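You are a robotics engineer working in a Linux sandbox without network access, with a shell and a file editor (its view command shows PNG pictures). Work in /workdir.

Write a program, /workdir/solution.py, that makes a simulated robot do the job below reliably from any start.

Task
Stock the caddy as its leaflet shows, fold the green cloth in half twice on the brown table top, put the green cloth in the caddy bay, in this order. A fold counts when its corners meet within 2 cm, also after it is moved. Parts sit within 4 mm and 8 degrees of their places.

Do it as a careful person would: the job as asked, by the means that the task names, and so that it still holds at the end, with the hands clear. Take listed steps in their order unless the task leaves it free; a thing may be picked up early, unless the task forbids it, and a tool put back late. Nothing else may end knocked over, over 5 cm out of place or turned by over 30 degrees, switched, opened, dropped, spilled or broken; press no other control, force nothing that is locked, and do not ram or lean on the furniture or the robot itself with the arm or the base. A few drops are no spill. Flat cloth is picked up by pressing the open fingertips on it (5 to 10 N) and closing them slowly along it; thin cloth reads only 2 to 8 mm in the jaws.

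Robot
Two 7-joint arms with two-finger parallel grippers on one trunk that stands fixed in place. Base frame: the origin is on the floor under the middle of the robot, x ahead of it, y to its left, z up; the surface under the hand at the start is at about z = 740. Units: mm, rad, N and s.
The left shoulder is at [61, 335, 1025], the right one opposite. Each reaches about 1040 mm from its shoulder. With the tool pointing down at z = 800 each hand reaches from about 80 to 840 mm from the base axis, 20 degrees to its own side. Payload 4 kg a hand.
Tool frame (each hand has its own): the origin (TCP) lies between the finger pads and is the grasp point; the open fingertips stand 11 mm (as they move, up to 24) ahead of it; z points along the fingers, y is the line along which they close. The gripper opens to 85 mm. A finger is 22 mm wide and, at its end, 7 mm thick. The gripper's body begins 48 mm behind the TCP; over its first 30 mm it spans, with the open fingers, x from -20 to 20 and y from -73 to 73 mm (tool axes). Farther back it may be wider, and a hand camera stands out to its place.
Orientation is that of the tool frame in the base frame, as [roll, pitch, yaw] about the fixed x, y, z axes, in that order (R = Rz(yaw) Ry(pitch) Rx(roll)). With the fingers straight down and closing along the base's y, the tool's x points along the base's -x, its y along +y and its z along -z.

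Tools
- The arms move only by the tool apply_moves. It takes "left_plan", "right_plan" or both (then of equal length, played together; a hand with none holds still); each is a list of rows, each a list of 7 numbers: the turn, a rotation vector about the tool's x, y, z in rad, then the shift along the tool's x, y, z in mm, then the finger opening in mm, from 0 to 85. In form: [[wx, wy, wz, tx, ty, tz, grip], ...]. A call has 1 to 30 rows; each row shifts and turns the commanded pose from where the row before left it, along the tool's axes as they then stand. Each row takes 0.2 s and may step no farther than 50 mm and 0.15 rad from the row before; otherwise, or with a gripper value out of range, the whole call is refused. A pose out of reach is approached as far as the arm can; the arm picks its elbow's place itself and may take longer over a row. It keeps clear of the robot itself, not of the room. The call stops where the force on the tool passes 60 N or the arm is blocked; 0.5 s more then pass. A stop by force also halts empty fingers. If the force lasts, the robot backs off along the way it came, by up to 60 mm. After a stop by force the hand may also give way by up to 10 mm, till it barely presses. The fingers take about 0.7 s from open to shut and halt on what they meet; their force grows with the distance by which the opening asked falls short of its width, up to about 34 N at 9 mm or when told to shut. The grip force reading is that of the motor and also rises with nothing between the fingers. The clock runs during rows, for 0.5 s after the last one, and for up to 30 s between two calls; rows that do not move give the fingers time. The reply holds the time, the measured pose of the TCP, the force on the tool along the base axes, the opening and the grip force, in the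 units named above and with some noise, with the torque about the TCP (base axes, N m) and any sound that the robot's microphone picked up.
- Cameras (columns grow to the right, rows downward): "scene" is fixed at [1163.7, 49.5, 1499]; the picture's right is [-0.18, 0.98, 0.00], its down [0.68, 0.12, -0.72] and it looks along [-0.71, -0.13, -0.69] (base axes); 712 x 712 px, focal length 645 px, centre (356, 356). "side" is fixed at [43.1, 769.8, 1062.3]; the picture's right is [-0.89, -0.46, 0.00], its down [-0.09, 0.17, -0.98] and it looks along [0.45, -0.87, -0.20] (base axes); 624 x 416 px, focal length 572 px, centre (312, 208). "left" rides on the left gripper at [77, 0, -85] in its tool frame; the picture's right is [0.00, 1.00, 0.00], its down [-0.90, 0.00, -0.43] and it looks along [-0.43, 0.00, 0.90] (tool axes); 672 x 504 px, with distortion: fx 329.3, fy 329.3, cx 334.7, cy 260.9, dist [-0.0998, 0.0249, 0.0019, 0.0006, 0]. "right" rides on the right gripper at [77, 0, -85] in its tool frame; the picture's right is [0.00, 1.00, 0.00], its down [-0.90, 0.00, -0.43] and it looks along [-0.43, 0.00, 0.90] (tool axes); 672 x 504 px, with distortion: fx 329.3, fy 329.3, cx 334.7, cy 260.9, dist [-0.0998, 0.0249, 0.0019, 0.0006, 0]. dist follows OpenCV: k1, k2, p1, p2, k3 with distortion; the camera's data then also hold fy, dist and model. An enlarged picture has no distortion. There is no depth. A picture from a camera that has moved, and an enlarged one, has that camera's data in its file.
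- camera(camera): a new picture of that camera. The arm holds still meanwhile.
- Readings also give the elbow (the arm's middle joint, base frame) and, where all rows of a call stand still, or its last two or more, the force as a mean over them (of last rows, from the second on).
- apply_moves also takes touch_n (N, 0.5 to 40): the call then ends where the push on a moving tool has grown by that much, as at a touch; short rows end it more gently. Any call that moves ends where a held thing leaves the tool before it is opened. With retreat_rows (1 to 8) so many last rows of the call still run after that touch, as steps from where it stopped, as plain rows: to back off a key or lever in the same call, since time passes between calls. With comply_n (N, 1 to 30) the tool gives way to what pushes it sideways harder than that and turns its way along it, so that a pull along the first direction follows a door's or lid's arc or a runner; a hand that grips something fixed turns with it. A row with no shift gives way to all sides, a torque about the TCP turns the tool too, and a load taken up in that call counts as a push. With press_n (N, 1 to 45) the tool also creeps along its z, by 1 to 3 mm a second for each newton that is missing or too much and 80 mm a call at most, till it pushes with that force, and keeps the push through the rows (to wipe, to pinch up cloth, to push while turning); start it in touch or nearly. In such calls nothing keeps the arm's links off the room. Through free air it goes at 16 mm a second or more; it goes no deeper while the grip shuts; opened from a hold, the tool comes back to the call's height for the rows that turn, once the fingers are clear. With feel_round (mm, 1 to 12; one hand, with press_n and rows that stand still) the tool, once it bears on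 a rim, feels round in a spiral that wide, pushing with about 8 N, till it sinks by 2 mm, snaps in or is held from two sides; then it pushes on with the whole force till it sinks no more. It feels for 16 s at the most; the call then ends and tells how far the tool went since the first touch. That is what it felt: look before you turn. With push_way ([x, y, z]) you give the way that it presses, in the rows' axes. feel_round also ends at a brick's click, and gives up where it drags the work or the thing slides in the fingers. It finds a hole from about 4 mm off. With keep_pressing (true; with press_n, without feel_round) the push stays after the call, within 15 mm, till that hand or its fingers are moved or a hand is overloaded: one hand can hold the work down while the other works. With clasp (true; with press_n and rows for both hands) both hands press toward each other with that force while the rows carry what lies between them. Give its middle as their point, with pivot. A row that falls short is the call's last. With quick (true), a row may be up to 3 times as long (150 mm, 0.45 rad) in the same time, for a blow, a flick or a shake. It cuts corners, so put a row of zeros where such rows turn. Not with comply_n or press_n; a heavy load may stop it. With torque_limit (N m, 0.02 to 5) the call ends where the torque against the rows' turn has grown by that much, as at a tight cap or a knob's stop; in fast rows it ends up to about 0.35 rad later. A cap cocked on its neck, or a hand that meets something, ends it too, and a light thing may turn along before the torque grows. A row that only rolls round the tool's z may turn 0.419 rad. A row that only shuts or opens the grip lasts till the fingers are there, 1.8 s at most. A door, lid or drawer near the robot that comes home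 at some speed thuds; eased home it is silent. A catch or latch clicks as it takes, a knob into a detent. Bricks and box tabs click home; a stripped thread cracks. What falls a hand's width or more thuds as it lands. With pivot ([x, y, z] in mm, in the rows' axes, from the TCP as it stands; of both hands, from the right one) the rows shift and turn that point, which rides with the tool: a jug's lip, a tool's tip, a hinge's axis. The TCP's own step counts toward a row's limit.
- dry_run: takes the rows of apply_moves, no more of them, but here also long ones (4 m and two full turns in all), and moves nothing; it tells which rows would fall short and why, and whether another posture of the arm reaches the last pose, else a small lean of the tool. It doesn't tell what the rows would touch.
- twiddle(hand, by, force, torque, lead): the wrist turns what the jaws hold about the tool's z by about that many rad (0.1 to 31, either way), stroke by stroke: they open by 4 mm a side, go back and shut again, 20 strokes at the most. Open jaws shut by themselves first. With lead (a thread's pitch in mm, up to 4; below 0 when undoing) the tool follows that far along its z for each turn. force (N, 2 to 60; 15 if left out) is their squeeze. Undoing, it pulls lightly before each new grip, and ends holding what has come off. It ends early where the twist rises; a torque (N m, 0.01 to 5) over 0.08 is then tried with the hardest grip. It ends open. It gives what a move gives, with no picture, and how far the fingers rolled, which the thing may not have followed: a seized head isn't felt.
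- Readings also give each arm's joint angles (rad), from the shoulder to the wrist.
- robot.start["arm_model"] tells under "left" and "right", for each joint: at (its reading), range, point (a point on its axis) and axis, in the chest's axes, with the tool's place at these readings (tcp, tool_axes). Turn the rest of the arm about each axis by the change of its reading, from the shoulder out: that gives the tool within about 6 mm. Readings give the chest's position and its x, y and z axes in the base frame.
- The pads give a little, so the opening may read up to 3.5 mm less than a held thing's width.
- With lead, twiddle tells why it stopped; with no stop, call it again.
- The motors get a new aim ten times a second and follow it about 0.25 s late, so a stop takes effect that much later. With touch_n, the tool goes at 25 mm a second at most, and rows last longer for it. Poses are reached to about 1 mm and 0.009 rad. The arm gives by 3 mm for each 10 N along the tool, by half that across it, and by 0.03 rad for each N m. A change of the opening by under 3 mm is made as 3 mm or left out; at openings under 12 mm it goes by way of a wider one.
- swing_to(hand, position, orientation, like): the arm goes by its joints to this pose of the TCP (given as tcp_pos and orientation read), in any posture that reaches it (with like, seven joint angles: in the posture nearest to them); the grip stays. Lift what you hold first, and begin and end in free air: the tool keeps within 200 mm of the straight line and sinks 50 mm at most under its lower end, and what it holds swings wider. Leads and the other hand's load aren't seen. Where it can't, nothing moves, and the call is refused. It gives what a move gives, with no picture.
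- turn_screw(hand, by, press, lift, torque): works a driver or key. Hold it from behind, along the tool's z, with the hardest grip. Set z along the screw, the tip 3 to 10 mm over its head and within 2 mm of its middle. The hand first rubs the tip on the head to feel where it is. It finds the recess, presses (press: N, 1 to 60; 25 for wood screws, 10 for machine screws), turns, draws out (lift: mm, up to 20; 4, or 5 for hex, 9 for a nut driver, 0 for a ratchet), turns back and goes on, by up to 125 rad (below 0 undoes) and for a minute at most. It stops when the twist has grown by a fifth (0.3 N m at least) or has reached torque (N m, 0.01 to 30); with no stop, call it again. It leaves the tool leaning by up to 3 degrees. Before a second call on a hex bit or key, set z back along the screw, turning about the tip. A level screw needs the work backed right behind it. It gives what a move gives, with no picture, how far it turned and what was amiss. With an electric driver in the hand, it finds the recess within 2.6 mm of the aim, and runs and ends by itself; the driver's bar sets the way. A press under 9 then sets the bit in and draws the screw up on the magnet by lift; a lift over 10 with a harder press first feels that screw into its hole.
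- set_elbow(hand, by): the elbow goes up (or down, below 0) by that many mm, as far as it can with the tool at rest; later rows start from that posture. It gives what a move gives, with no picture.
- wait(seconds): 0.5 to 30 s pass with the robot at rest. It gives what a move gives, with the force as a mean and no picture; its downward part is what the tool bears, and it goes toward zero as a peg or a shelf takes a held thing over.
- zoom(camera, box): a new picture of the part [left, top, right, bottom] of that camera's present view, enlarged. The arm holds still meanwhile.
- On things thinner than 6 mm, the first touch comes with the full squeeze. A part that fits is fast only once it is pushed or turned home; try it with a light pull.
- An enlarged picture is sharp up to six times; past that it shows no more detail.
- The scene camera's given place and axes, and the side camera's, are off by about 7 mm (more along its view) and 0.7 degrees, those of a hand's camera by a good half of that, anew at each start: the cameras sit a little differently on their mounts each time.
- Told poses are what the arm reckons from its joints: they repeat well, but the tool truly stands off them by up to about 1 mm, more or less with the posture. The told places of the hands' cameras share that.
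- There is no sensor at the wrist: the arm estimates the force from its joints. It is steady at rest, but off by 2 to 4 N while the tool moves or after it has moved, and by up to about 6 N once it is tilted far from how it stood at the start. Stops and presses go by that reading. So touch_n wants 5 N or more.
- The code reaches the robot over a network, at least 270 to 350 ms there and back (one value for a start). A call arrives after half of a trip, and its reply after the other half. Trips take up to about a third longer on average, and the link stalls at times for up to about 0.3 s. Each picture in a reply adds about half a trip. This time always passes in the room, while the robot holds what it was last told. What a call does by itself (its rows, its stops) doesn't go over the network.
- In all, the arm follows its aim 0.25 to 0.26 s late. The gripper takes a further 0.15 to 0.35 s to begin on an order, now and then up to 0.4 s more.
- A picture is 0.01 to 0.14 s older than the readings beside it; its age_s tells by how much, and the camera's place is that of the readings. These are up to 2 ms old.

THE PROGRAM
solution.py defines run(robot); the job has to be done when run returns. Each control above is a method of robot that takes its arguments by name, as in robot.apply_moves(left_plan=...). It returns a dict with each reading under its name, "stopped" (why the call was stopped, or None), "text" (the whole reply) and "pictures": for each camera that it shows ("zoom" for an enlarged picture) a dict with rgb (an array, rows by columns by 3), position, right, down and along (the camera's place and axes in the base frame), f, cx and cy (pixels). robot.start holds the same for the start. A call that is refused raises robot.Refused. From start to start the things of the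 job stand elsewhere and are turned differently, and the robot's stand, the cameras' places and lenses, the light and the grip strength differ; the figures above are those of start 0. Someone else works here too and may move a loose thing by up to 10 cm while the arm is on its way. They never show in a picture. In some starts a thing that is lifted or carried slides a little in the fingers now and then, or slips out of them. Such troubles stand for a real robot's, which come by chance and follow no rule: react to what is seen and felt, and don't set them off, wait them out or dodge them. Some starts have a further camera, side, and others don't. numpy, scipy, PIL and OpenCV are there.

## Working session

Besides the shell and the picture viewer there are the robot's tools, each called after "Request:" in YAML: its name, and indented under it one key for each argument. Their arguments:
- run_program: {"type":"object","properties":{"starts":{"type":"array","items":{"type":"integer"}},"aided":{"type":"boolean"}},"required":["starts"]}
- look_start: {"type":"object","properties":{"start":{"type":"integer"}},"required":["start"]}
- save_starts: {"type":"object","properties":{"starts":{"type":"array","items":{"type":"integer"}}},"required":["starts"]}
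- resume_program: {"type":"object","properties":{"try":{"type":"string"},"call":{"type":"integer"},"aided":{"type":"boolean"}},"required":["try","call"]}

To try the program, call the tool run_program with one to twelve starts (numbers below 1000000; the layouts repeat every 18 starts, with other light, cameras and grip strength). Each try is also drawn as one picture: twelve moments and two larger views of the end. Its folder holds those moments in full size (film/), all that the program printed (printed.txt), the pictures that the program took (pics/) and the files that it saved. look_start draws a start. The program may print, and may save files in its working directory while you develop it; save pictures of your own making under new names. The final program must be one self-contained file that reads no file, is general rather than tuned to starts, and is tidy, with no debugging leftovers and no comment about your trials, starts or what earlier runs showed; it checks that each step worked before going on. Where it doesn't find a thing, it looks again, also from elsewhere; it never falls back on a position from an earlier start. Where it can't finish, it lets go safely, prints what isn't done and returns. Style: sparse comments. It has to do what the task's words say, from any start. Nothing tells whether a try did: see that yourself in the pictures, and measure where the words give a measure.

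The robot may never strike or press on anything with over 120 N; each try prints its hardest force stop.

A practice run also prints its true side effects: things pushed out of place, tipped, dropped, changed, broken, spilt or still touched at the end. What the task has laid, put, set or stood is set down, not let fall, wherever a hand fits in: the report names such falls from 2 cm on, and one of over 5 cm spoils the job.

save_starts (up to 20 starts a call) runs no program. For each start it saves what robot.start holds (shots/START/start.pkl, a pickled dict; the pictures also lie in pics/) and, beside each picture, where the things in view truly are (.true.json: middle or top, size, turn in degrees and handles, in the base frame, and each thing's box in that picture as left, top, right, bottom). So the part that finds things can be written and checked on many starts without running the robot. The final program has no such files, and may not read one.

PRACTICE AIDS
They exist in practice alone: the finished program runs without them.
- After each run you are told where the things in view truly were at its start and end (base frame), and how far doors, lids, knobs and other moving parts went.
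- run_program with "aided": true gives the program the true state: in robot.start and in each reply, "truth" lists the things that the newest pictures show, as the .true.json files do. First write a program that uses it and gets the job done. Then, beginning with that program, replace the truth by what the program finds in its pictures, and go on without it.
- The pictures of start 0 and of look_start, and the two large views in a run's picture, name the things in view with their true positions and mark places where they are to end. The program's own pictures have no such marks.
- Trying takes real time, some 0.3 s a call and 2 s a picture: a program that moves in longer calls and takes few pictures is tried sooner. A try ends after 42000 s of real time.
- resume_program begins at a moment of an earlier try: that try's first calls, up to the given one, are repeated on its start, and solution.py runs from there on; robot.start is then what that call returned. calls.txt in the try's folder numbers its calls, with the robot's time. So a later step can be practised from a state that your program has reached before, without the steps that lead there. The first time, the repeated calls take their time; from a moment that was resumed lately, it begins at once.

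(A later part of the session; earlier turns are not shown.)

View /workdir/dev/a.png

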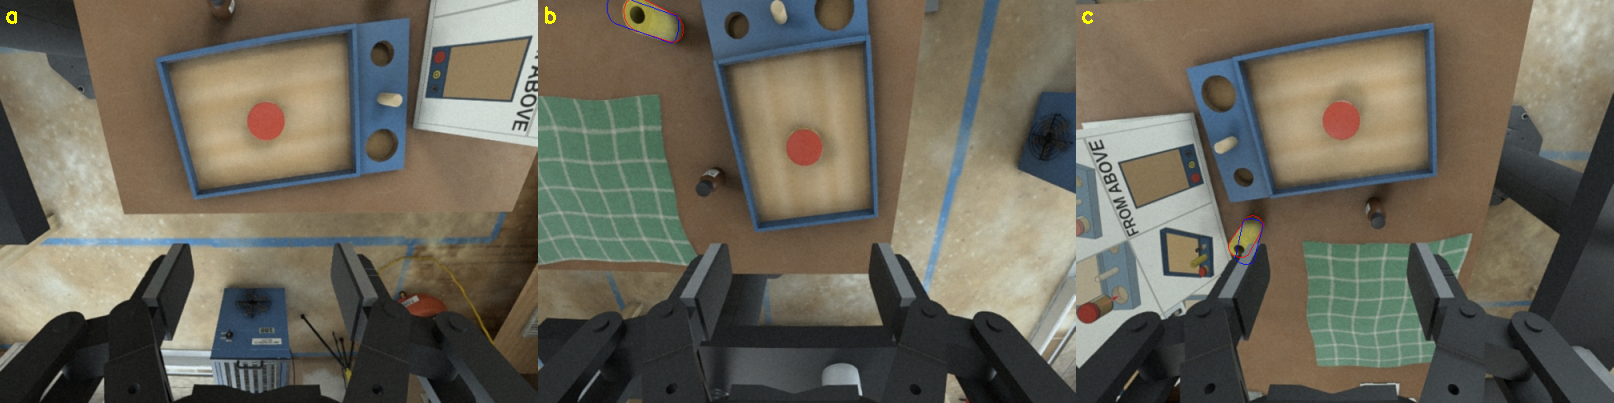

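```bash
cd /workdir; ls; ls src dev | head -150; wc -l src/*; cat dev/build.sh dev/final.sh
```

```text
__pycache__
dev
pics
runs
shots
solution.py
src
start0
dev:
a.png
ab.py
b.png
build.sh
bx.sh
c.png
cases.py
chk.py
d.png
data.py
e1.py
e2.py
e3.py
e4.py
e5.py
e6.py
e7.py
final.sh
final_032.py
final_042.py
final_044.py
final_045.py
final_046.py
final_049.py
g_fold_017.py
g_fold_020.py
g_fold_021.py
g_fold_022.py
g_fold_030.py
g_fold_033.py
g_fold_043.py
geo.py
kin.py
left.png
lg.py
lib0.py
libx.py
lint.py
mkstate.py
model.py
mont.py
pm.py
pm2.py
pool.py
r042.txt
r044.txt
r045.txt
r046.txt
r047.txt
r049.txt
r050.txt
res.sh
right.png
s312.png
s313.png
scene0.png
scene1.png
sheet.py
shim.py
src_040
src_042
src_044
src_045
src_046
src_049
state.py
t1.py
t10.py
t11.py
t12.py
t13.py
t14.py
t15.py
t16.py
t17.py
t18.py
t19.py
t2.py
t20.py
t21.py
t22.py
t23.py
t24.py
t25.py
t26.py
t27.py
t28.py
t29.py
t3.py
t30.py
t31.py
t32.py
t33.py
t34.py
t35.py
t36.py
t37.py
t38.py
t39.py
t4.py
t40.py
t41.py
t42.py
t43.py
t44.py
t45.py
t46.py
t47.py
t48.py
t49.py
t5.py
t50.py
t51.py
t52.py
t53.py
t53_filler.txt
t54.py
t55.py
t55_filler.pkl
t55_roller.pkl
t55_stain.pkl
t56.py
t57.py
t57_filler.pkl
t57_roller.pkl
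t57_stain.pkl
t58.py
t59.py
t6.py
t60.pkl
t60.py
t61.py
t62.py
t63.py
t64.py
t65.py
t66.py
t67.py
t68.py
t69.py
t7.py
t70.py
t70b.py
t71.py
t72.py
t73.py
t74.py
t75.py
t76.py
   62 src/a_head.py
  132 src/b_view.py
  109 src/c_caddy.py
  199 src/d_parts.py
  128 src/d_sheet.py
  207 src/e_arm.py
  395 src/f_stock.py
  327 src/g_fold.py
   22 src/h_main.py
 1581 total
#!/bin/bash
# build.sh exp.py : dev build
cd /workdir; cat src/[a-y]_*.py dev/shim.py "$@" > solution.py; python3 -m pyflakes solution.py 2>/dev/null | head; python3 -c "compile(open('solution.py').read(),'s','exec')"
#!/bin/bash
cd /workdir; cat src/[a-y]_*.py | grep -v '#dev$' | sed 's/except Mishap as mishap:/except Mishap:/' > ${1:-solution.py}; python3 -m pyflakes ${1:-solution.py}; python3 -c "compile(open('${1:-solution.py}').read(),'s','exec')"; wc -l ${1:-solution.py}
```

```bash
cd /workdir; cat src/f_stock.py
```

```text
# ---------------------------------------------------------------- stocking

def hand_points(grip):
    """Points on the outside of the fingers, the gripper and its camera, in the tool frame."""
    tip, half = tip_reach(grip), grip / 2
    points = [(x * wide, y * side, z) for x in (-1, 0, 1) for y in (-1, 1) for wide, side, z in (
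        (11, half, tip), (11, half + 8, tip), (11, half + 11, tip - 18), (12, half + 16, tip - 35),
        (16, half + 27, tip - 48), (20, 63 + grip / 8, -52), (20, 63 + grip / 8, -80), (20, 30, -48))]
    points += [(*p[:2], z) for p in 45 * ring(12) for z in (-80, -120)]
    points += [(x, y, -72) for x in (45, 65, 95) for y in (-46, -23, 0, 23, 46)]
    return np.array(points, float)


def clearance(points, posts):
    """Least distance of the points from upright cylinders (place, radius, top)."""
    return min([np.maximum(np.hypot(*(points[:, :2] - place[:2]).T) - radius, points[:, 2] - top).min()
                for place, radius, top in posts] + [99.0])


def upright_tilt(axis):
    """How far the hand leans, away from its camera, when a part with this axis in the tool frame is upright."""
    return np.arctan2(axis[0], -axis[2])


def resting_tilt(axis):
    """The tilt at which the hand sets such a part down: upright if it can lean that far, else lying."""
    if abs(axis[1]) > 0.7:
        return 0.0
    tilt = upright_tilt(axis)
    return tilt if abs(tilt) < 0.7 else wrap(tilt + np.pi / 2, np.pi)


class Stocking:
    """Finds the caddy and the parts and seats them, with the right hand. `held` is (foot, axis) in the tool frame."""
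    LEEWAY = 18  # Room under a carried part: enough if it slides in the fingers, little to fall if it slips out.

    def __init__(self, rig):
        self.rig, self.arm, self.parts = rig, rig.right, leaflet_parts()
        self.caddy, self.held, self.span, self.misses = None, None, 0, 0

    def views_round(self, place):
        turns = (-1, 0, 1) if self.arm.pose()[3] < np.pi else (1, 0, -1)
        return [self.arm.look_at(place - 35 * k * Y, np.pi + k * np.pi / 2, 400) for k in turns]

    def survey(self):
        """Finds the caddy and the parts beside it, and sets the hand camera's mount by the caddy."""
        arm, views = self.arm, self.rig.start_views()
        self.rig.left.swing(self.rig.left.home)
        older = [view for view in views if view.mount is arm.mount]
        guess = spot_caddy(older) or spot_caddy(views)
        arm.swing(arm.vantage(guess.centre if guess else arm.position, np.pi, 400))
        for attempt in range(4):
            views = self.views_round((guess.centre if guess else at((560, -300 + 150 * attempt), 0)) + 95 * Y)
            guess = spot_caddy(views)
            self.caddy = guess and fit_caddy(guess, views + older, (14, 8, 4, 3), arm.mount)
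            if self.caddy:
                self.spot_parts(views)
                for part in self.parts:
                    if part.foot is None:
                        self.find(part)
                return
            arm.mount[:], older = 0, []
            guess = guess or spot_caddy(self.rig.fixed_views())
        raise Failed('the caddy was not found')

    def refit(self, views, guess=None):
        """Sharpens the caddy's place; tells whether the pictures show it where it was, or where guessed."""
        covers = [part.body(part.foot, part.axis, 3) for part in self.parts if part.foot is not None]
        caddy = fit_caddy(guess or self.caddy, views, (14, 8, 4, 3) if guess else (5, 3, 2), covers=covers)
        note('  caddy', caddy and caddy.point(-127, 0, 0) - self.caddy.point(-127, 0, 0))  #dev
        if caddy:
            self.caddy = caddy
            for part in self.parts:
                part.foot = caddy.point(*part.seat) if part.seated else part.foot
        return caddy is not None

    def follow(self, views):
        """As refit, but also takes up a caddy that was moved."""
        return self.refit(views) or self.refit(views, spot_caddy(views))

    def find_caddy(self):
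        for offset in (0, 150 * Y, -150 * Y):
            views = self.views_round(self.caddy.centre + offset)
            if self.refit(views, spot_caddy(views)):
                return
        raise Failed('the caddy was not found again')

    def spot_parts(self, views):
        """Notes where the pictures show the parts that are still loose; gives those."""
        poses = {part: spot_part(views, part, self.caddy) for part in self.parts if not part.seated}
        for part, pose in poses.items():
            part.foot, part.axis = pose or (part.foot, part.axis)
            told(self.rig, part, pose and pose[0], f'spot {pose and pose[1]}')  #dev
        return [part for part, pose in poses.items() if pose]

    def find(self, part):
        """Looks for the part where it was last seen, and then over the rest of the table."""
        places = [self.caddy.centre + offset for offset in (150 * Y, 0, 330 * Y, -200 * Y)]
        for place in places if part.foot is None else [part.foot, *places]:
            views = self.views_round(place)
            if not self.follow(views):
                self.find_caddy()
            if part in self.spot_parts(views):
                return
        raise Failed(f'the {part.name} was not found')

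    def posts(self, but):
        """What stands on the table and on the caddy."""
        posts = [(self.caddy.point(*Caddy.PEG, 0), 8, Caddy.PEG_TOP)]
        for part in self.parts:
            if part is not but and part.foot is not None:
                top = part.body(part.foot, part.axis)[:, 2].max()
                posts += [(part.foot + k * part.height * part.axis, part.radius, top) for k in (0, 0.5, 1)]
        return posts

    def room(self, part, position, yaw, lean, grip):
        """How much room the hand has in this pose."""
        points = position + hand_points(grip) @ attitude(yaw, lean).T
        own, outside = self.caddy.own(points), self.caddy.outside(points)
        inside = np.min([own[:, 0] - Caddy.BAY[0], Caddy.BAY[1] - own[:, 0], Caddy.BAY[2] - abs(own[:, 1])], 0)
        above = 2 * (own[:, 2] - np.where(own[:, 0] < Caddy.BAY[0] - 8, Caddy.BLOCK, Caddy.RIM))
        # The leaflet may stand right behind a far part, leaning back.
        behind = max(part.body(part.foot, part.axis, 8)[:, 0].max(), self.caddy.centre[0] + Caddy.HALF[0] + 20)
        return min(clearance(points, self.posts(part)), np.max([outside, inside, above], 0).min(),
                   (behind + 0.4 * (points[:, 2] - TABLE) - points[:, 0]).min())

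    def grasps(self, part):
        """Ways to take the part: the TCP's place, the yaw, the tilt and the span between the jaws."""
        across = 2 * part.radius
        if part.standing:
            tip = part.foot + part.hold * part.axis
            for yaw, tilt in product(np.arange(24) * np.pi / 12, np.arange(-4, 5) * 0.15):
                yield tip + Z * (tip_reach(across) * np.cos(tilt) + 11 * abs(tilt)), yaw, tilt, across
            return
        quarters, shifts = (range(4), (0, -1, 1)) if part.axis[2] < 0.25 else ((0, 2), (0, 1, 1.6))
        ways = list(product(quarters, np.arange(-2, 3) * 0.25, shifts))
        # To stand a lying part up the hand leans far over its top, and there is room for that only toward the right.
        for quarter, tilt, shift in ways + [(0, 0.95, 0)] * bool(part.axis[1] < -0.8):
            yaw, span = angle_of(part.axis) + quarter * np.pi / 2, part.height if quarter % 2 else across
            along = attitude(yaw, tilt * heading(yaw))[:, 2]
            aside = 4 * heading(yaw) if quarter % 2 else 9 * part.axis
            tip = part.foot + part.axis * part.height / 2 + 8 * along + shift * aside
            tip[2] = max(tip[2], part.body(part.foot, part.axis)[:, 2].min() + 5 + 11 * np.sin(abs(tilt)))
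            yield tip - tip_reach(span) * along, yaw, tilt, span

    def best_grasp(self, part):
        """The one with most room, or None. The hand leans only as far as the reach asks, or to stand the part up."""
        options = []
        for position, yaw, tilt, span in self.grasps(part):
            lean = tilt * heading(yaw)
            axis = part.axis @ attitude(yaw, lean)
            if self.arm.reaches(position + 60 * Z, yaw, lean) and -0.65 < resting_tilt(axis) < 0.9:
                room = self.room(part, position, yaw, lean, min(span + 18, 85))
                stands = -axis[2] > 0.78 and room > 4
                turn = abs(self.arm.roll(position, yaw, lean) - np.pi)
                merit = min(room, 20) + 40 * stands - 25 * abs(tilt) - 12 * (span == part.height) - turn
                options += [(merit, position, yaw, tilt, span)] * bool(room > 3)
        note('  grasp merit', options and round(max(o[0] for o in options)))  #dev
        return max(options, key=lambda o: o[0])[1:] if options else None

    def nudge(self, part):
        """Draws the part away from the caddy's walls with the shut fingertips on top of it."""
        arm, caddy, middle = self.arm, self.caddy, part.foot + 0.45 * part.height * part.axis
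        own, top = caddy.own(middle)[:2], middle[2] + (0.55 * part.height if part.standing else part.radius)
        high = part.body(part.foot, part.axis)[:, 2].max() + 25 - top
        out = own - np.clip(own, np.negative(Caddy.HALF), Caddy.HALF)
        way = unit(caddy.axes[:, :2] @ out if out.any() else at(caddy.bay - middle, 0))
        goal = at(middle, top + tip_reach(0))
        yaws = [yaw for yaw in angle_of(way) + np.arange(4) * np.pi / 2 if arm.reaches(goal + 65 * Z, yaw)]
        if not yaws:
            raise Failed(f'the {part.name} is out of reach')
        yaw = max(yaws, key=lambda a: min(self.room(part, goal, a, LEVEL, 0), 6) + 9 * abs(heading(a) @ way))
        arm.fly(goal + high * Z, yaw, grip=0)
        arm.go(dict(to=goal - 8 * Z), touch_n=6, step=3)
        note('nudge', arm.position - goal, arm.read('contact_force'), way)  #dev
        arm.go(dict(by=22 * way), dict(by=40 * Z), step=5)

    def seat_yaw(self, part):
        """The yaw with most room at the part's seat."""
        options = []
        for yaw in self.caddy.pose[2] + np.arange(0, 2 * np.pi, np.pi / 8):
            lean = upright_tilt(self.held[1]) * heading(yaw)
            position = self.caddy.point(*part.seat) - attitude(yaw, lean) @ self.held[0]
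            if self.arm.reaches(position + 80 * Z, yaw, lean):
                room = self.room(part, position, yaw, lean, 2 * part.radius + 14)
                inward = -heading(yaw) @ unit(self.caddy.centre - at(position, 0))
                options.append((min(room, 18) + 3 * inward - abs(self.arm.roll(position, yaw, lean) - np.pi), yaw))
        if not options:
            raise Mishap(f'the seat of the {part.name} is out of reach')
        return max(options)[1]

    def measure(self, view, part, reaches):
        """Sharpens the part's place; tells whether the picture shows it there."""
        mark = part.foot + part.mark_middle * part.axis

        def placing(x):
            axis = rotation(x[2] * Z) @ part.axis
            return mark + at(x, 0) - part.mark_middle * axis, axis

        swing = 0.01 if part.shows_axis else 1e-4
        foot, axis, agree = fit_part([view], part, placing, np.array([2, 2, swing]) * reaches[0], reaches)
        told(self.rig, part, foot, f'measure {agree:.2f} {evidence(view, part, foot, axis):.2f}')  #dev
        if agree > 0.3:
            part.foot, part.axis = foot, axis
        # A lying part may hide most of its mark behind its body.
        return agree > 0.3 and evidence(view, part, foot, axis) > (0.3 if part.standing else 0.1)

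    def pick(self, part, position, yaw, tilt, span):
        arm, self.span = self.arm, span
        lean, middle = tilt * heading(yaw), part.height / 2
        offset = position - part.foot - middle * part.axis
        above = Z * (part.body(part.foot, part.axis)[:, 2].max() + 18 + tip_reach(self.span) - position[2])
        arm.fly(arm.pulled_in(at(position, CRUISE), lean), yaw, lean, grip=min(self.span + 18, 85))
        for reaches in ((9, 5, 2.5), (4, 2.5, 1.5)):
            if not self.measure(arm.look(), part, reaches):
                raise Mishap(f'the {part.name} is not where it was')
            position = part.foot + middle * part.axis + offset
            arm.go(dict(to=position + above))
        if arm.go(dict(to=position + above - 10 * Z), dict(to=position), touch_n=12):
            raise Mishap(f'the hand met something on its way to the {part.name}')
        arm.go(dict(grip=self.span - 7), rest=2)
        note('grip', part.name, arm.width, arm.read('finger_force'), 'tilt', round(tilt, 2), 'yaw', round(yaw, 2))  #dev
        self.check_held(part)
        view = arm.look()
        self.measure(view, part, (3, 2, 1.5))
        self.note_held(view, part)

    def holding(self):
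        return -4.5 < self.arm.width - self.span < 4

    def check_held(self, part):
        if not self.holding():
            raise Mishap(f'the {part.name} is not in the jaws')

    def note_held(self, view, part):
        self.held = (part.foot - self.arm.position) @ self.arm.axes, part.axis @ self.arm.axes
        part.in_camera = view.local(part.foot), part.axis @ view.pose()[1]

    def in_hand(self, view, part):
        """Notes how the part now sits in the jaws: as before, unless the picture clearly shows that it slid."""
        self.check_held(part)
        (eye, axes), grasp, across = view.pose(), self.arm.position, self.arm.axes[:, 1]
        foot, axis = eye + axes @ part.in_camera[0], axes @ part.in_camera[1]

        def fit(sunk, tipped):
            def placing(x):
                turn = rotation((tipped + x[2]) * part.shows_axis * across)
                return grasp + turn @ (foot - grasp) - (sunk + x[0]) * Z + x[1] * np.cross(across, Z), turn @ axis
            return fit_part([view], part, placing, np.array([4, 3, 0.05]), (3, 2, 1.5))

        now = fit(0, 0)
        for tips in ([0], np.arange(-3, 4) * 0.1)[:1 + part.shows_axis]:
            if now[2] < 0.7:
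                best = max((fit(sunk, tipped) for sunk in range(0, 21, 3) for tipped in tips),
                           key=lambda f: f[2] - np.linalg.norm(f[0] - foot) / 200)
                now = best if best[2] > now[2] + 0.15 else now
        note('  in hand', (now[0] - foot) @ self.arm.axes, 57 * (now[1] - axis), round(now[2], 2), self.arm.width)  #dev
        part.foot, part.axis = now[:2] if now[2] > 0.7 and np.linalg.norm(now[0] - foot) > 2 else (foot, axis)
        told(self.rig, part, part.foot, 'held')  #dev
        self.note_held(view, part)

    def ground(self, part, points):
        """The least height at which to pass each of these places."""
        heights = np.where(self.caddy.outside(points) < 12, Caddy.RIM + self.LEEWAY, TABLE + 9)
        for place, radius, top in self.posts(part):
            near = np.linalg.norm((points - place)[..., :2], axis=-1) < radius + 11
            heights = np.maximum(heights, (top + self.LEEWAY) * near)
        return heights

    def carry(self, part, foot, yaw, tilt):
        """Takes the held part's foot to that place by the lowest way: straight, or round by the bay."""
        arm, lean = self.arm, tilt * heading(yaw)
        start = arm.pose()
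        end = arm.changed(start, dict(to=foot - attitude(yaw, lean) @ self.held[0], yaw=yaw, lean=lean))
        core = np.linspace(self.held[0], self.held[0] + part.height * self.held[1], 5)
        points, shares = np.r_[hand_points(self.span), part.body(*self.held), core], np.linspace(0, 1, 41)[:, None]

        def route(bow, turned):
            poses = start + (end - start) * np.where(np.arange(8) < 3, shares, np.minimum(shares / turned, 1))
            poses[:, :3] += bow * np.sin(np.pi * shares ** 1.5) * self.caddy.axes[:, 0]
            way = np.array([at(p, 0) + points @ attitude(p[3], p[4:7]).T for p in poses])
            poses[:, 2] = maximum_filter1d((self.ground(part, way) - way[..., 2]).max(1), 9)
            return poses[::4]

        def cost(poses):
            legs = np.diff(poses, axis=0)
            rows = np.maximum(np.linalg.norm(legs[:, :3], axis=1) / 35, np.linalg.norm(legs[:, 3:7], axis=1) / 0.14)
            reached = all(arm.reaches(p[:3], p[3], p[4:7]) for p in poses[1:-1])
            return not reached, rows @ (poses[1:, 2] - TABLE - np.linalg.norm(self.held[0]) + 10) ** 2

        poses = min((route(*way) for way in product((0, 40, 80, 120, 160), (0.5, 1))), key=cost)
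        note('  route', *(poses[:, 2] - TABLE - np.linalg.norm(self.held[0])).astype(int))  #dev
        arm.go(*[dict(to=p[:3], yaw=p[3], lean=p[4:7]) for p in (*poses, end)], step=35)

    def line_up(self, part):
        """Brings the part over its seat, until a picture shows both as they were thought to be."""
        confirmed = False
        for _ in range(5):
            held, above = self.held, self.caddy.point(*part.seat[:2], max(part.entry, Caddy.RIM) + self.LEEWAY)
            self.carry(part, above, self.seat_yaw(part), upright_tilt(held[1]))
            view = self.arm.look()
            self.in_hand(view, part)
            if not (self.follow([view]) or confirmed):
                self.find_caddy()
                confirmed = dist(self.caddy.point(*part.seat), above) < 2
            elif (dist(self.caddy.point(*part.seat), above) < 6 and np.linalg.norm(self.held[0] - held[0]) < 4
                  and abs(upright_tilt(self.held[1]) - upright_tilt(held[1])) < 0.07):
                return
        raise Mishap(f'the {part.name} could not be lined up with its seat')

    def insert(self, part):
        arm, seat = self.arm, self.caddy.point(*part.seat)
        goal, depth = seat - arm.axes @ self.held[0], part.entry - seat[2]
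        arm.go(dict(to=goal + Z * (depth + 5)))
        self.check_held(part)
        touched = arm.go(dict(to=goal + Z * (depth + 3)), dict(to=goal), touch_n=8, step=4)
        note('  down', touched, arm.position - goal, arm.read('contact_force'))  #dev
        self.check_held(part)
        if touched and arm.position[2] - goal[2] > 5:
            self.rig.play({arm: [[0] * 6 + [arm.grip]] * 3}, press_n=10, feel_round=3,
                          push_way=(-Z @ arm.axes).tolist())
            note('  felt', arm.position - goal)  #dev
        return arm.position[2] - goal[2] < min(depth - 4, 12)

    def release(self, part):
        part.foot, part.axis = self.arm.position + self.arm.axes @ self.held[0], self.arm.axes @ self.held[1]
        self.held = None
        self.arm.go(dict(grip=min(self.span + 12, 85)))
        self.arm.go(dict(by=Z * (part.height - part.hold + 25)))

    def set_in_bay(self, part):
        """Sets the held part down in the bay: upright if it can be, else lying with its top toward the right."""
        middle, tilt = self.caddy.bay, resting_tilt(self.held[1])
        axes = {yaw: attitude(yaw, tilt * heading(yaw)) @ self.held[1] for yaw in np.pi * np.linspace(1.5, 0.5, 5)}
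        yaw = min(axes, key=lambda a: (not self.arm.reaches(middle + 90 * Z, a, tilt * heading(a)),
                                       round(2 * axes[a][1])))
        foot = middle - at(part.height / 2 * axes[yaw], part.body(np.zeros(3), axes[yaw])[:, 2].min())
        self.carry(part, foot + 40 * Z, yaw, tilt)
        self.arm.go(dict(by=-20 * Z))
        self.arm.go(dict(by=-24 * Z), touch_n=7, step=4)
        self.release(part)

    def sits(self, view, part):
        self.refit([view])
        seat = self.caddy.point(*part.seat)
        foot, _, agree = fit_part([view], part, lambda x: (seat + x, Z), np.array([4, 4, 0.7]), (3, 2, 1.5))
        told(self.rig, part, foot, f'sits {agree:.2f} {foot - seat}')  #dev
        return agree > 0.4 and dist(foot, seat) < 4 and -9 < foot[2] - seat[2] < 6

    def advance(self, part):
        """One round with the part: seats it, or first stands it in the bay if it fell. Tells whether it then sits."""
        if part.axis[2] > 0.9 and dist(part.foot + part.mark_middle * part.axis, self.caddy.point(*part.seat)) < 10:
            if self.sits(self.arm.look_at(part.foot, self.caddy.pose[2] + np.pi, 240), part):
                return True
        grasp = self.best_grasp(part)
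        self.misses += 1
        if grasp is None or self.misses % 3 == 0:
            self.nudge(part)
            return False
        self.pick(part, *grasp)
        self.misses = 0
        if part.axis[2] < 0.999 or self.caddy.raised(part.foot):
            self.set_in_bay(part)
            return False
        for _ in range(3):
            self.line_up(part)
            if self.insert(part):
                self.release(part)
                return self.sits(self.arm.look(), part)
        raise Mishap(f'the {part.name} does not go into its seat')

    def let_go(self, part):
        """Frees the hand after a mishap; a part that it still holds is set down first."""
        if self.held is not None and self.holding():
            self.set_in_bay(part)
        self.held = None
        self.arm.go(dict(grip=min(self.span + 18, 85)))

    def stock(self, part):
        for attempt in range(14):
            try:
                if attempt or part.foot is None:
                    self.let_go(part)
                    self.find(part)
                if self.advance(part):
                    part.seated, part.foot, part.axis = True, self.caddy.point(*part.seat), Z
                    return
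            except Mishap as mishap:
                note('MISHAP', mishap)  #dev
                self.arm.look(); self.rig.fixed_views()  #dev
                continue
        self.let_go(part)
        raise Failed(f'the {part.name} could not be seated')
```

```bash
cd /workdir; cat src/g_fold.py
```

```text
# ---------------------------------------------------------------- folding

def edgewise(turn, pitch, skew, roll=0):
    """Axes of a hand that points along `turn` and down by `pitch`, with one finger over the other."""
    return (rotation(turn * Z) @ rotation(pitch * Y) @ rotation(-roll * X) @ rotation(skew * Z)
            @ rotation(-np.pi / 2 * Y) @ attitude(-np.pi / 2))


class Folding:
    """Folds the cloth with its free edges toward the table's front edge, where a finger gets under all layers.

    `away` and `left` are the table's axes; `origin` lies on the front edge, in line with the caddy's left side."""
    SLANT, INSET = 0.17, 40

    def __init__(self, rig, stocking):
        self.rig, self.stocking = rig, stocking
        self.origin, self.away, self.left, self.turn, self.place = None, X, Y, 0.0, None

    def point(self, away, left, z):
        return at(self.origin + away * self.away + left * self.left, z)

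    def own(self, points):
        return (points - self.origin) @ rotation(self.turn * Z)

    def note_edge(self, point, normal):
        self.away, self.left, self.turn = normal, np.cross(Z, normal), angle_of(normal)
        corners = [self.stocking.caddy.point(*np.multiply(Caddy.HALF, s), 0) for s in product((-1, 1), repeat=2)]
        self.origin = at(point, 0) + self.left * max((corner - point) @ self.left for corner in corners)

    def find(self, height):
        """Brings the left camera over the cloth and gives its picture."""
        arm = self.rig.left
        places = [at((600, y), TABLE) for y in (150, 400, -100)]
        if self.place is None:
            self.place = spot_cloth(self.rig.fixed_views())
        if arm.grip < 85:
            arm.go(dict(grip=85))
        for _ in range(6):
            place = places[0] if self.place is None else self.place
            view = arm.look_at(place, self.turn + np.pi, height)
            self.place = spot_cloth([view])
            if self.place is None:
                places.append(places.pop(0))
            elif dist(self.place, place) < 45:
                return view
        raise Failed('the cloth was not found')

    def survey(self):
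        """Pictures of the flat cloth from three sides set the left camera's mount. Gives a Sheet and the corners."""
        arm, view = self.rig.left, self.find(470)
        sheet = Sheet(view, self.place)
        views = [arm.look_at(sheet.centre, sheet.turn() + k * np.pi / 2, 470) for k in (1, 3)]
        corners = calibrate_on_cloth([sheet] + [Sheet(v, self.place) for v in views], arm.mount)
        if corners is not None and AIDED(self.rig): note('cloth', (corners - true_corners(self.rig))[:, :2].ravel(), arm.mount * [1, 1, 1, 57, 57, 57])  #dev
        edge = front_edge([view, *views], self.place)
        if corners is None or edge is None:
            raise Mishap("the flat cloth and the table's edge could not be measured")
        self.note_edge(*edge)
        return Sheet(view, self.place), corners

    def measure(self, layers):
        """The folded cloth's outline and corners, once it is seen to have the size that so many layers make."""
        for height in (320, 360, 420):
            sheet = Sheet(self.find(height), self.place, TABLE + 4)
            corners = sheet.corners(self.turn)
            note('seen', layers, sheet.area, self.own(corners)[:, :2].ravel())  #dev
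            if np.isfinite(corners).all() and 0.85 < sheet.area * layers / CLOTH.prod() < 1.25:
                return sheet, corners
        raise Failed(f'the cloth does not lie in {layers} even layers')

    def retried(self, step, tries=4):
        """Runs a step that takes hold of the cloth; after a mishap it lets go and begins it again."""
        for left_over in reversed(range(tries)):
            try:
                return step(left_over)
            except Mishap as mishap:
                note('MISHAP', mishap); self.rig.fixed_views()  #dev
                if not left_over:
                    raise
                self.rig.withdraw()

    def pinch(self, arms, opening, force, still=None):
        """Presses the open fingertips on the cloth and closes them along it; the finger toward `still` stays put."""
        self.rig.play({arm: [[0] * 6 + [opening]] * 3 for arm in arms}, press_n=force)
        widths = [*np.linspace(opening, 12, int((opening - 12) / 6) + 2), 0]
        plans = {}
        for arm in arms:
            side = 0 if still is None else np.sign(arm.axes[:, 1] @ still)
            plans[arm] = [[0, 0, 0, 0, side * (a - b) / 2, tip_reach(a) - tip_reach(b) - 0.01, b]
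                          for a, b in zip(widths, widths[1:])] + [[0] * 7] * 3
        self.rig.play(plans, press_n=force)
        for a in arms: note('pinch', a.name, a.position, 'F', a.read('contact_force'), 'w', a.width, a.read('finger_force'))  #dev
        self.rig.play({arm: [[0, 0, 0, 0, 0, -force, 0]] for arm in arms})

    def check_held(self, arms):
        if min(arm.width for arm in arms) < 1.2:
            raise Mishap('the cloth is not in the jaws')

    def slide(self, start, turn, end, end_turn, layers):
        """Presses the left hand's open fingertips on the cloth and slides it over the table."""
        arm = self.rig.left
        arm.fly(at(start, 830), turn + np.pi, grip=85)
        arm.go(dict(tip=at(start, 760)), dict(tip=at(start, TABLE + layers + 0.5)), step=20)
        self.rig.play({arm: [[0] * 6 + [85]] * 3}, press_n=5)
        note('  slide', end - start, 'z', arm.position[2], arm.read('contact_force'))  #dev
        arm.go(dict(to=at(end, arm.position[2]), yaw=end_turn + np.pi), step=6, turn=0.03, rest=2, press_n=5)
        note('  slid', arm.position - end, arm.read('contact_force'))  #dev
        self.rig.play({arm: [[0, 0, 0, 0, 0, -8, 85]]})
        arm.go(dict(by=60 * Z), step=20)

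    def bring_near(self):
        """Draws the flat cloth toward the robot if it lies far out, which also pulls out rucks. Gives the survey."""
        sheet, corners = self.survey()
        spot = (2 * corners[0] + corners[3]) / 3 + 35 * self.away
        room = self.own(spot)[0] - 60
        if room < 25 or self.rig.right.reaches(at(corners[:2].mean(0) + 40 * self.left, 800), -np.pi / 2):
            return sheet, corners
        self.slide(spot, self.turn, spot - room * self.away, self.turn, 1)
        gaps(self.rig, 'drawn')  #dev
        self.place = self.place - room * self.away
        return self.survey()

    def take_middle(self, _):
        """Both hands pinch the middle line. Gives their poses for laying it down, and where the strip will lie."""
        rig, left, right = self.rig, self.rig.left, self.rig.right
        sheet, corners = self.bring_near()
        across, sides = unit(corners[2:].mean(0) - corners[:2].mean(0)), {left: 1, right: -1}
        middle = corners.mean(0)
        grips = {arm: sheet.edge(middle, s * across) - 32 * s * across for arm, s in sides.items()}
        crease, half = self.point(137, 250 - 137 * self.SLANT, 0), dist(*grips.values()) / 2
        turn = self.turn - self.SLANT
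        inward, along = heading(turn), heading(turn + np.pi / 2)
        out = next((out for out in np.arange(0, 0.6, 0.1)
                    if right.reaches(at(grips[right], 800), -np.pi / 2, -out * across)
                    and right.reaches(at(crease - half * along, 800), -np.pi / 2, 0.25 * inward - out * along)), 0.6)
        outs = {left: 0, right: out}
        note('plan', out, crease)  #dev
        for arm in sides:
            lean = -outs[arm] * across
            arm.fly(arm.pulled_in(at(grips[arm], 860) + 100 * lean, lean), angle_of(-across), lean, grip=40)
        if not all(sheet.unmoved(arm.look(), grips[arm], 170) for arm in sides):
            raise Mishap('the cloth is not where it was')
        rig.go({arm: [dict(tip=at(grips[arm], z + 11 * outs[arm])) for z in (770, 745)] for arm in sides})
        self.pinch(sides, 40, 7)
        self.check_held(sides)
        rig.go({arm: [dict(by=28 * Z)] for arm in sides}, step=25)
        self.check_held(sides)
        path = ((215, 900), (215, 890), (170, 868), (135, 852), (66, 793), (0, 744))
        return {arm: [dict(tip=at(crease - short * inward + s * (half - 11 * outs[arm]) * along, z),
                           yaw=turn - np.pi / 2, lean=0.25 * inward - outs[arm] * along) for short, z in path]
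                for arm, s in sides.items()}, crease - 76 * inward

    def first_fold(self):
        """Lifts the middle line till the halves hang together, and lays them down, drawing away from the robot."""
        rig = self.rig
        rig.right.park()
        paths, self.place = self.retried(self.take_middle)
        rig.go(paths, step=20)
        rig.go({arm: [dict(grip=25)] for arm in paths})
        inward = heading(self.turn - self.SLANT)
        rig.go({arm: [dict(by=35 * Z + 12 * inward), dict(by=60 * Z - 25 * inward)] for arm in paths}, step=35)
        gaps(rig, 'fold1')  #dev
        rig.right.park()
        self.measure(2)

    def bring_out(self, layers, inset, slant, least, most):
        """Slides the folded cloth till its near edge stands out over the table's by `least` to `most`.

        This is measured `inset` from its left end (below 0: from its right). Gives the outline, corners and point."""
        for _ in range(6):
            sheet, corners = self.measure(layers)
            askew = wrap(sheet.turn() - self.turn + slant, np.pi / 2)
            turn = self.turn - slant + askew
            inward, along = heading(turn), heading(turn + np.pi / 2)
            point = sheet.edge(corners[3 if inset > 0 else 0] + 40 * inward - inset * along, -inward)
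            overhang = -self.own(point)[0]
            note('  overhang', round(overhang, 1), round(askew, 2))  #dev
            if least < overhang < most and abs(askew) < 0.13:
                return sheet, corners, point
            lever = max(46, overhang + 20) * inward - np.sign(inset) * 41 * along
            shift = (overhang - (least + most) / 2) * self.away
            self.slide(point + lever, turn, point + shift + rotation(-askew * Z) @ lever, turn - askew, layers)
            gaps(self.rig, 'pushed')  #dev
            self.place = self.place + shift
        raise Failed("the cloth could not be slid over the table's edge")

    def clamp(self, sheet, point, turn, skew):
        """The right hand scoops up the edge that stands out here and shuts on it.

        Gives the fingertips' place, and the hand's picture of that edge from before."""
        arm, side = self.rig.right, self.own(point)[1]
        axes = edgewise(turn, 0.45, skew)
        tip = self.point(-1.5 - 11 * abs(axes[:, 0] @ self.away), side, 745.5)

        def lower_finger(back, z, pitch, grip):
            up = rotation(turn * Z) @ rotation(pitch * Y) @ Z
            return dict(tip=at(tip - back * self.away, z) + grip / 2 * up, axes=edgewise(turn, pitch, skew), grip=grip)

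        arm.fly(arm.pulled_in(at(tip - 30 * self.away, CRUISE + 30)), turn - np.pi / 2, grip=85)
        view = arm.look()
        if not sheet.unmoved(view, point, 110):
            raise Mishap('the cloth is not where it was')
        arm.go(lower_finger(50, 765, 0.85, 85), lower_finger(43, 704, 0.58, 85))
        arm.go(lower_finger(8, 704, 0.45, 85), step=12)
        arm.look()  #dev
        # The finger keeps off the table's lip until it has risen past it.
        arm.go(lower_finger(7, 714, 0.45, 85), lower_finger(3, 720, 0.45, 85),
               *[lower_finger(2, 743 - 0.45 * max(grip - 30, 0), 0.45, grip) for grip in range(78, 11, -6)],
               dict(tip=tip, grip=0), rest=5)
        note('  jaws', arm.width, arm.read('finger_force'), arm.read('contact_force'), arm.position + 24 * arm.axes[:, 2] - tip, AIDED(self.rig) and self.own(true_corners(self.rig))[:, :2].ravel(), self.own(tip))  #dev
        gaps(self.rig, 'clamped'); arm.look()  #dev
        self.check_held([arm])
        return tip, view

    def take_end(self, _):
        """The right hand clamps the strip's two right corners, the left pinches that end. Gives their way across."""
        left, right, inset = self.rig.left, self.rig.right, 41
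        sheet, corners, point = self.bring_out(2, -24, self.SLANT, 12, 38)
        across, middle = unit(corners[3] - corners[0]), (corners[0] + corners[3]) / 2
        inward = np.cross(across, Z)
        turn, skew = angle_of(inward), -0.42 if corners[3][1] < 230 else -0.55
        crease = sheet.edge(corners[0] + 60 * across + 20 * inward, inward)
        held = sheet.edge(crease - 20 * inward + 100 * across, -across) + inset * across
        start = held - (inset + 21) / 2 * across
        left.fly(at(start + 40 * inward + 240 * across, 930), turn + np.pi, grip=inset + 21)
        tip, view = self.clamp(sheet, point, turn, skew)
        # The picture from right over this end places the strip more exactly.
        close = Sheet(view, self.place, TABLE + 4)
        lines = [corners[0] + depth * inward + 40 * across for depth in range(40, 101, 15)]
        off = np.mean([close.edge(line, -across) - sheet.edge(line, -across) for line in lines], 0) @ across
        middle = middle + (np.clip(off, -4, 4) + 1) * across
        note('  off', off)  #dev
        left.go(dict(to=at(start, 830)), dict(tip=at(start, 749), lean=-0.04 * across))
        self.pinch([left], inset + 21, 10, across)
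        left.look()  #dev
        self.check_held([left, right])
        self.place = corners[3] + 76 * inward - 91 * across
        paths = {left: [], right: []}
        arc = ((0.05, 27, -0.05, 0.25), (0.225, 82, 0, 0.9), (0.425, 118, 0, 1.5), (0.575, 118, 0.24, 2),
               (0.8, 75, 0.48, 2.6), (0.96, 27, 0.6, 3), (1, 14, 0.6, np.pi))
        for share, z, lean, roll in arc:
            # The top layers settle a little toward the robot, and the pinched end a little short.
            shifts = [share * ((2 * (middle - p) @ across + extra) * across + 5 * inward)
                      for p, extra in ((held, 19), (tip, -2))]
            paths[left].append(dict(tip=at(held + shifts[0], 743 + z), lean=lean * across))
            paths[right].append(dict(tip=at(tip + shifts[1], 745 + 1.12 * z),
                                     axes=edgewise(turn, 0.45 + 0.2 * np.sin(roll), skew, roll)))
        return paths, turn

    def second_fold(self):
        """Turns the strip's right end over onto its left end."""
        rig, left, right = self.rig, self.rig.left, self.rig.right
        paths, turn = self.retried(self.take_end)
        across = heading(turn + np.pi / 2)
        rig.go(paths, step=20)
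        gaps(rig, 'down')  #dev
        left.go(dict(grip=20))
        left.go(dict(by=35 * across + 15 * Z), dict(by=10 * across + 100 * Z), step=15)
        right.go(dict(grip=16, by=2 * Z), rest=2)
        right.go(dict(by=10 * across - 32 * heading(turn) + 12 * Z), step=10)
        gaps(rig, 'fold2'); right.look()  #dev
        up = self.point(-10, 70 - self.origin[1], 880)
        right.go(dict(by=60 * Z),
                 *[dict(tip=up, axes=edgewise(turn, 1.35 - 0.17 * k, 0, 0.7 * k)) for k in (3, 2, 1, 0)])
        right.park()
        self.measure(4)

    def take_pile(self, left_over):
        """The right hand clamps all four layers near the corners. Gives the fingertips' place and the hand's skew."""
        arm, more = self.rig.right, 3 * (left_over < 3)
        sheet, _, point = self.bring_out(4, self.INSET, 0, 21 + more, 31 + more)
        self.rig.left.park()
        skew = np.arcsin(max(point[1] - 170, self.stocking.caddy.bay[0] - self.INSET - 570, 0) / 334)
        tip, _ = self.clamp(sheet, point, self.turn, skew)
        # Four layers read about 4 mm, a little less in a harder grip.
        if left_over and not 4.5 - arm.read('finger_force') / 40 < arm.width < 7.5:
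            raise Mishap('the four layers are not flat in the jaws')
        return tip, skew

    def stow(self):
        """Lets the pile hang from its free edges, turns it along the bay, and draws it in over the right wall."""
        arm, length, high = self.rig.right, 127, 252 - 0.75 * self.INSET
        rig = self.rig  #dev
        tip, skew = self.retried(self.take_pile)
        side = self.own(tip)[1]
        flap(rig, 'clamp')  #dev

        def hold(tip, tilt, turn):
            return dict(tip=tip, axes=edgewise(turn, np.pi / 2 - tilt, skew))

        def over_bay(left, z, tilt, share):
            caddy = self.stocking.caddy
            along = wrap(caddy.pose[2], np.pi)
            place = caddy.bay + rotation(along * Z) @ [share * (81 - self.INSET), left, z]
            return hold(place, tilt, along - np.pi / 2)

        arm.go(*[hold(self.point(0.9 * length * (1 - np.cos(a)), side, 746 + (length + 5) * np.sin(a)),
                      min(1.65 - a, 1.1), self.turn) for a in np.linspace(0.2, 1.5, 6)], step=20)
        start, entry = self.point(0.85 * length, side, Caddy.FLOOR + high), over_bay(170, high, 0.1, 0.3)
        arm.go(hold(start + 0.1 * (entry['tip'] - start), 0.1, self.turn), step=20, rest=3)
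        gaps(rig, 'hung'); flap(rig, 'hung')  #dev
        arm.go(entry, step=25, turn=0.1, rest=3)
        arm.go(over_bay(-122, high, 0.1, -0.3), step=25, rest=3)
        self.check_held([arm])
        self.stocking.follow([arm.look()])
        gaps(rig, 'over'); flap(rig, 'over'); peek(rig, self.stocking.caddy.bay + 100 * Z, 190)  #dev
        # Drawn in on a diagonal, the pile spreads to its full width.
        path = ((-122, high, 0.1, -0.3), (-122, 160, 0.1, -0.3), (-90, 125, 0.25, -0.3), (-50, 95, 0.45, -0.2),
                (0, 63, 0.55, 0.2), (50, 32, 0.55, 0.75), (length - 84, 14, 0.55, 1.25))
        arm.go(*[over_bay(*p) for p in path], step=15)
        gaps(rig, 'laid'); flap(rig, 'laid'); note('  force', arm.read('contact_force')); peek(rig, self.stocking.caddy.bay + 100 * Z, 190)  #dev
        arm.go(dict(grip=22), rest=2)
        arm.go(dict(by=-35 * arm.axes[:, 2]), dict(by=10 * Y + 70 * Z), step=12)
        gaps(rig, 'bay')  #dev
        arm.go(dict(grip=85))
        self.check_stowed()

    def check_stowed(self):
        caddy = self.stocking.caddy
        sheet = Sheet(self.rig.right.look_at(caddy.bay, np.pi, 320), caddy.bay, Caddy.FLOOR + 8)
        own = caddy.own(sheet.points) - caddy.own(caddy.bay)
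        inside = (abs(own[:, :2]) < np.add([(Caddy.BAY[1] - Caddy.BAY[0]) / 2, Caddy.BAY[2]], 5)).all(1).mean()
        note('inbay', sheet.area, round(inside, 3), own.min(0), own.max(0))  #dev
        if inside < 0.95 or not 0.7 < 4 * sheet.area / CLOTH.prod() < 1.25:
            raise Failed('the cloth does not lie neatly in the bay')
```

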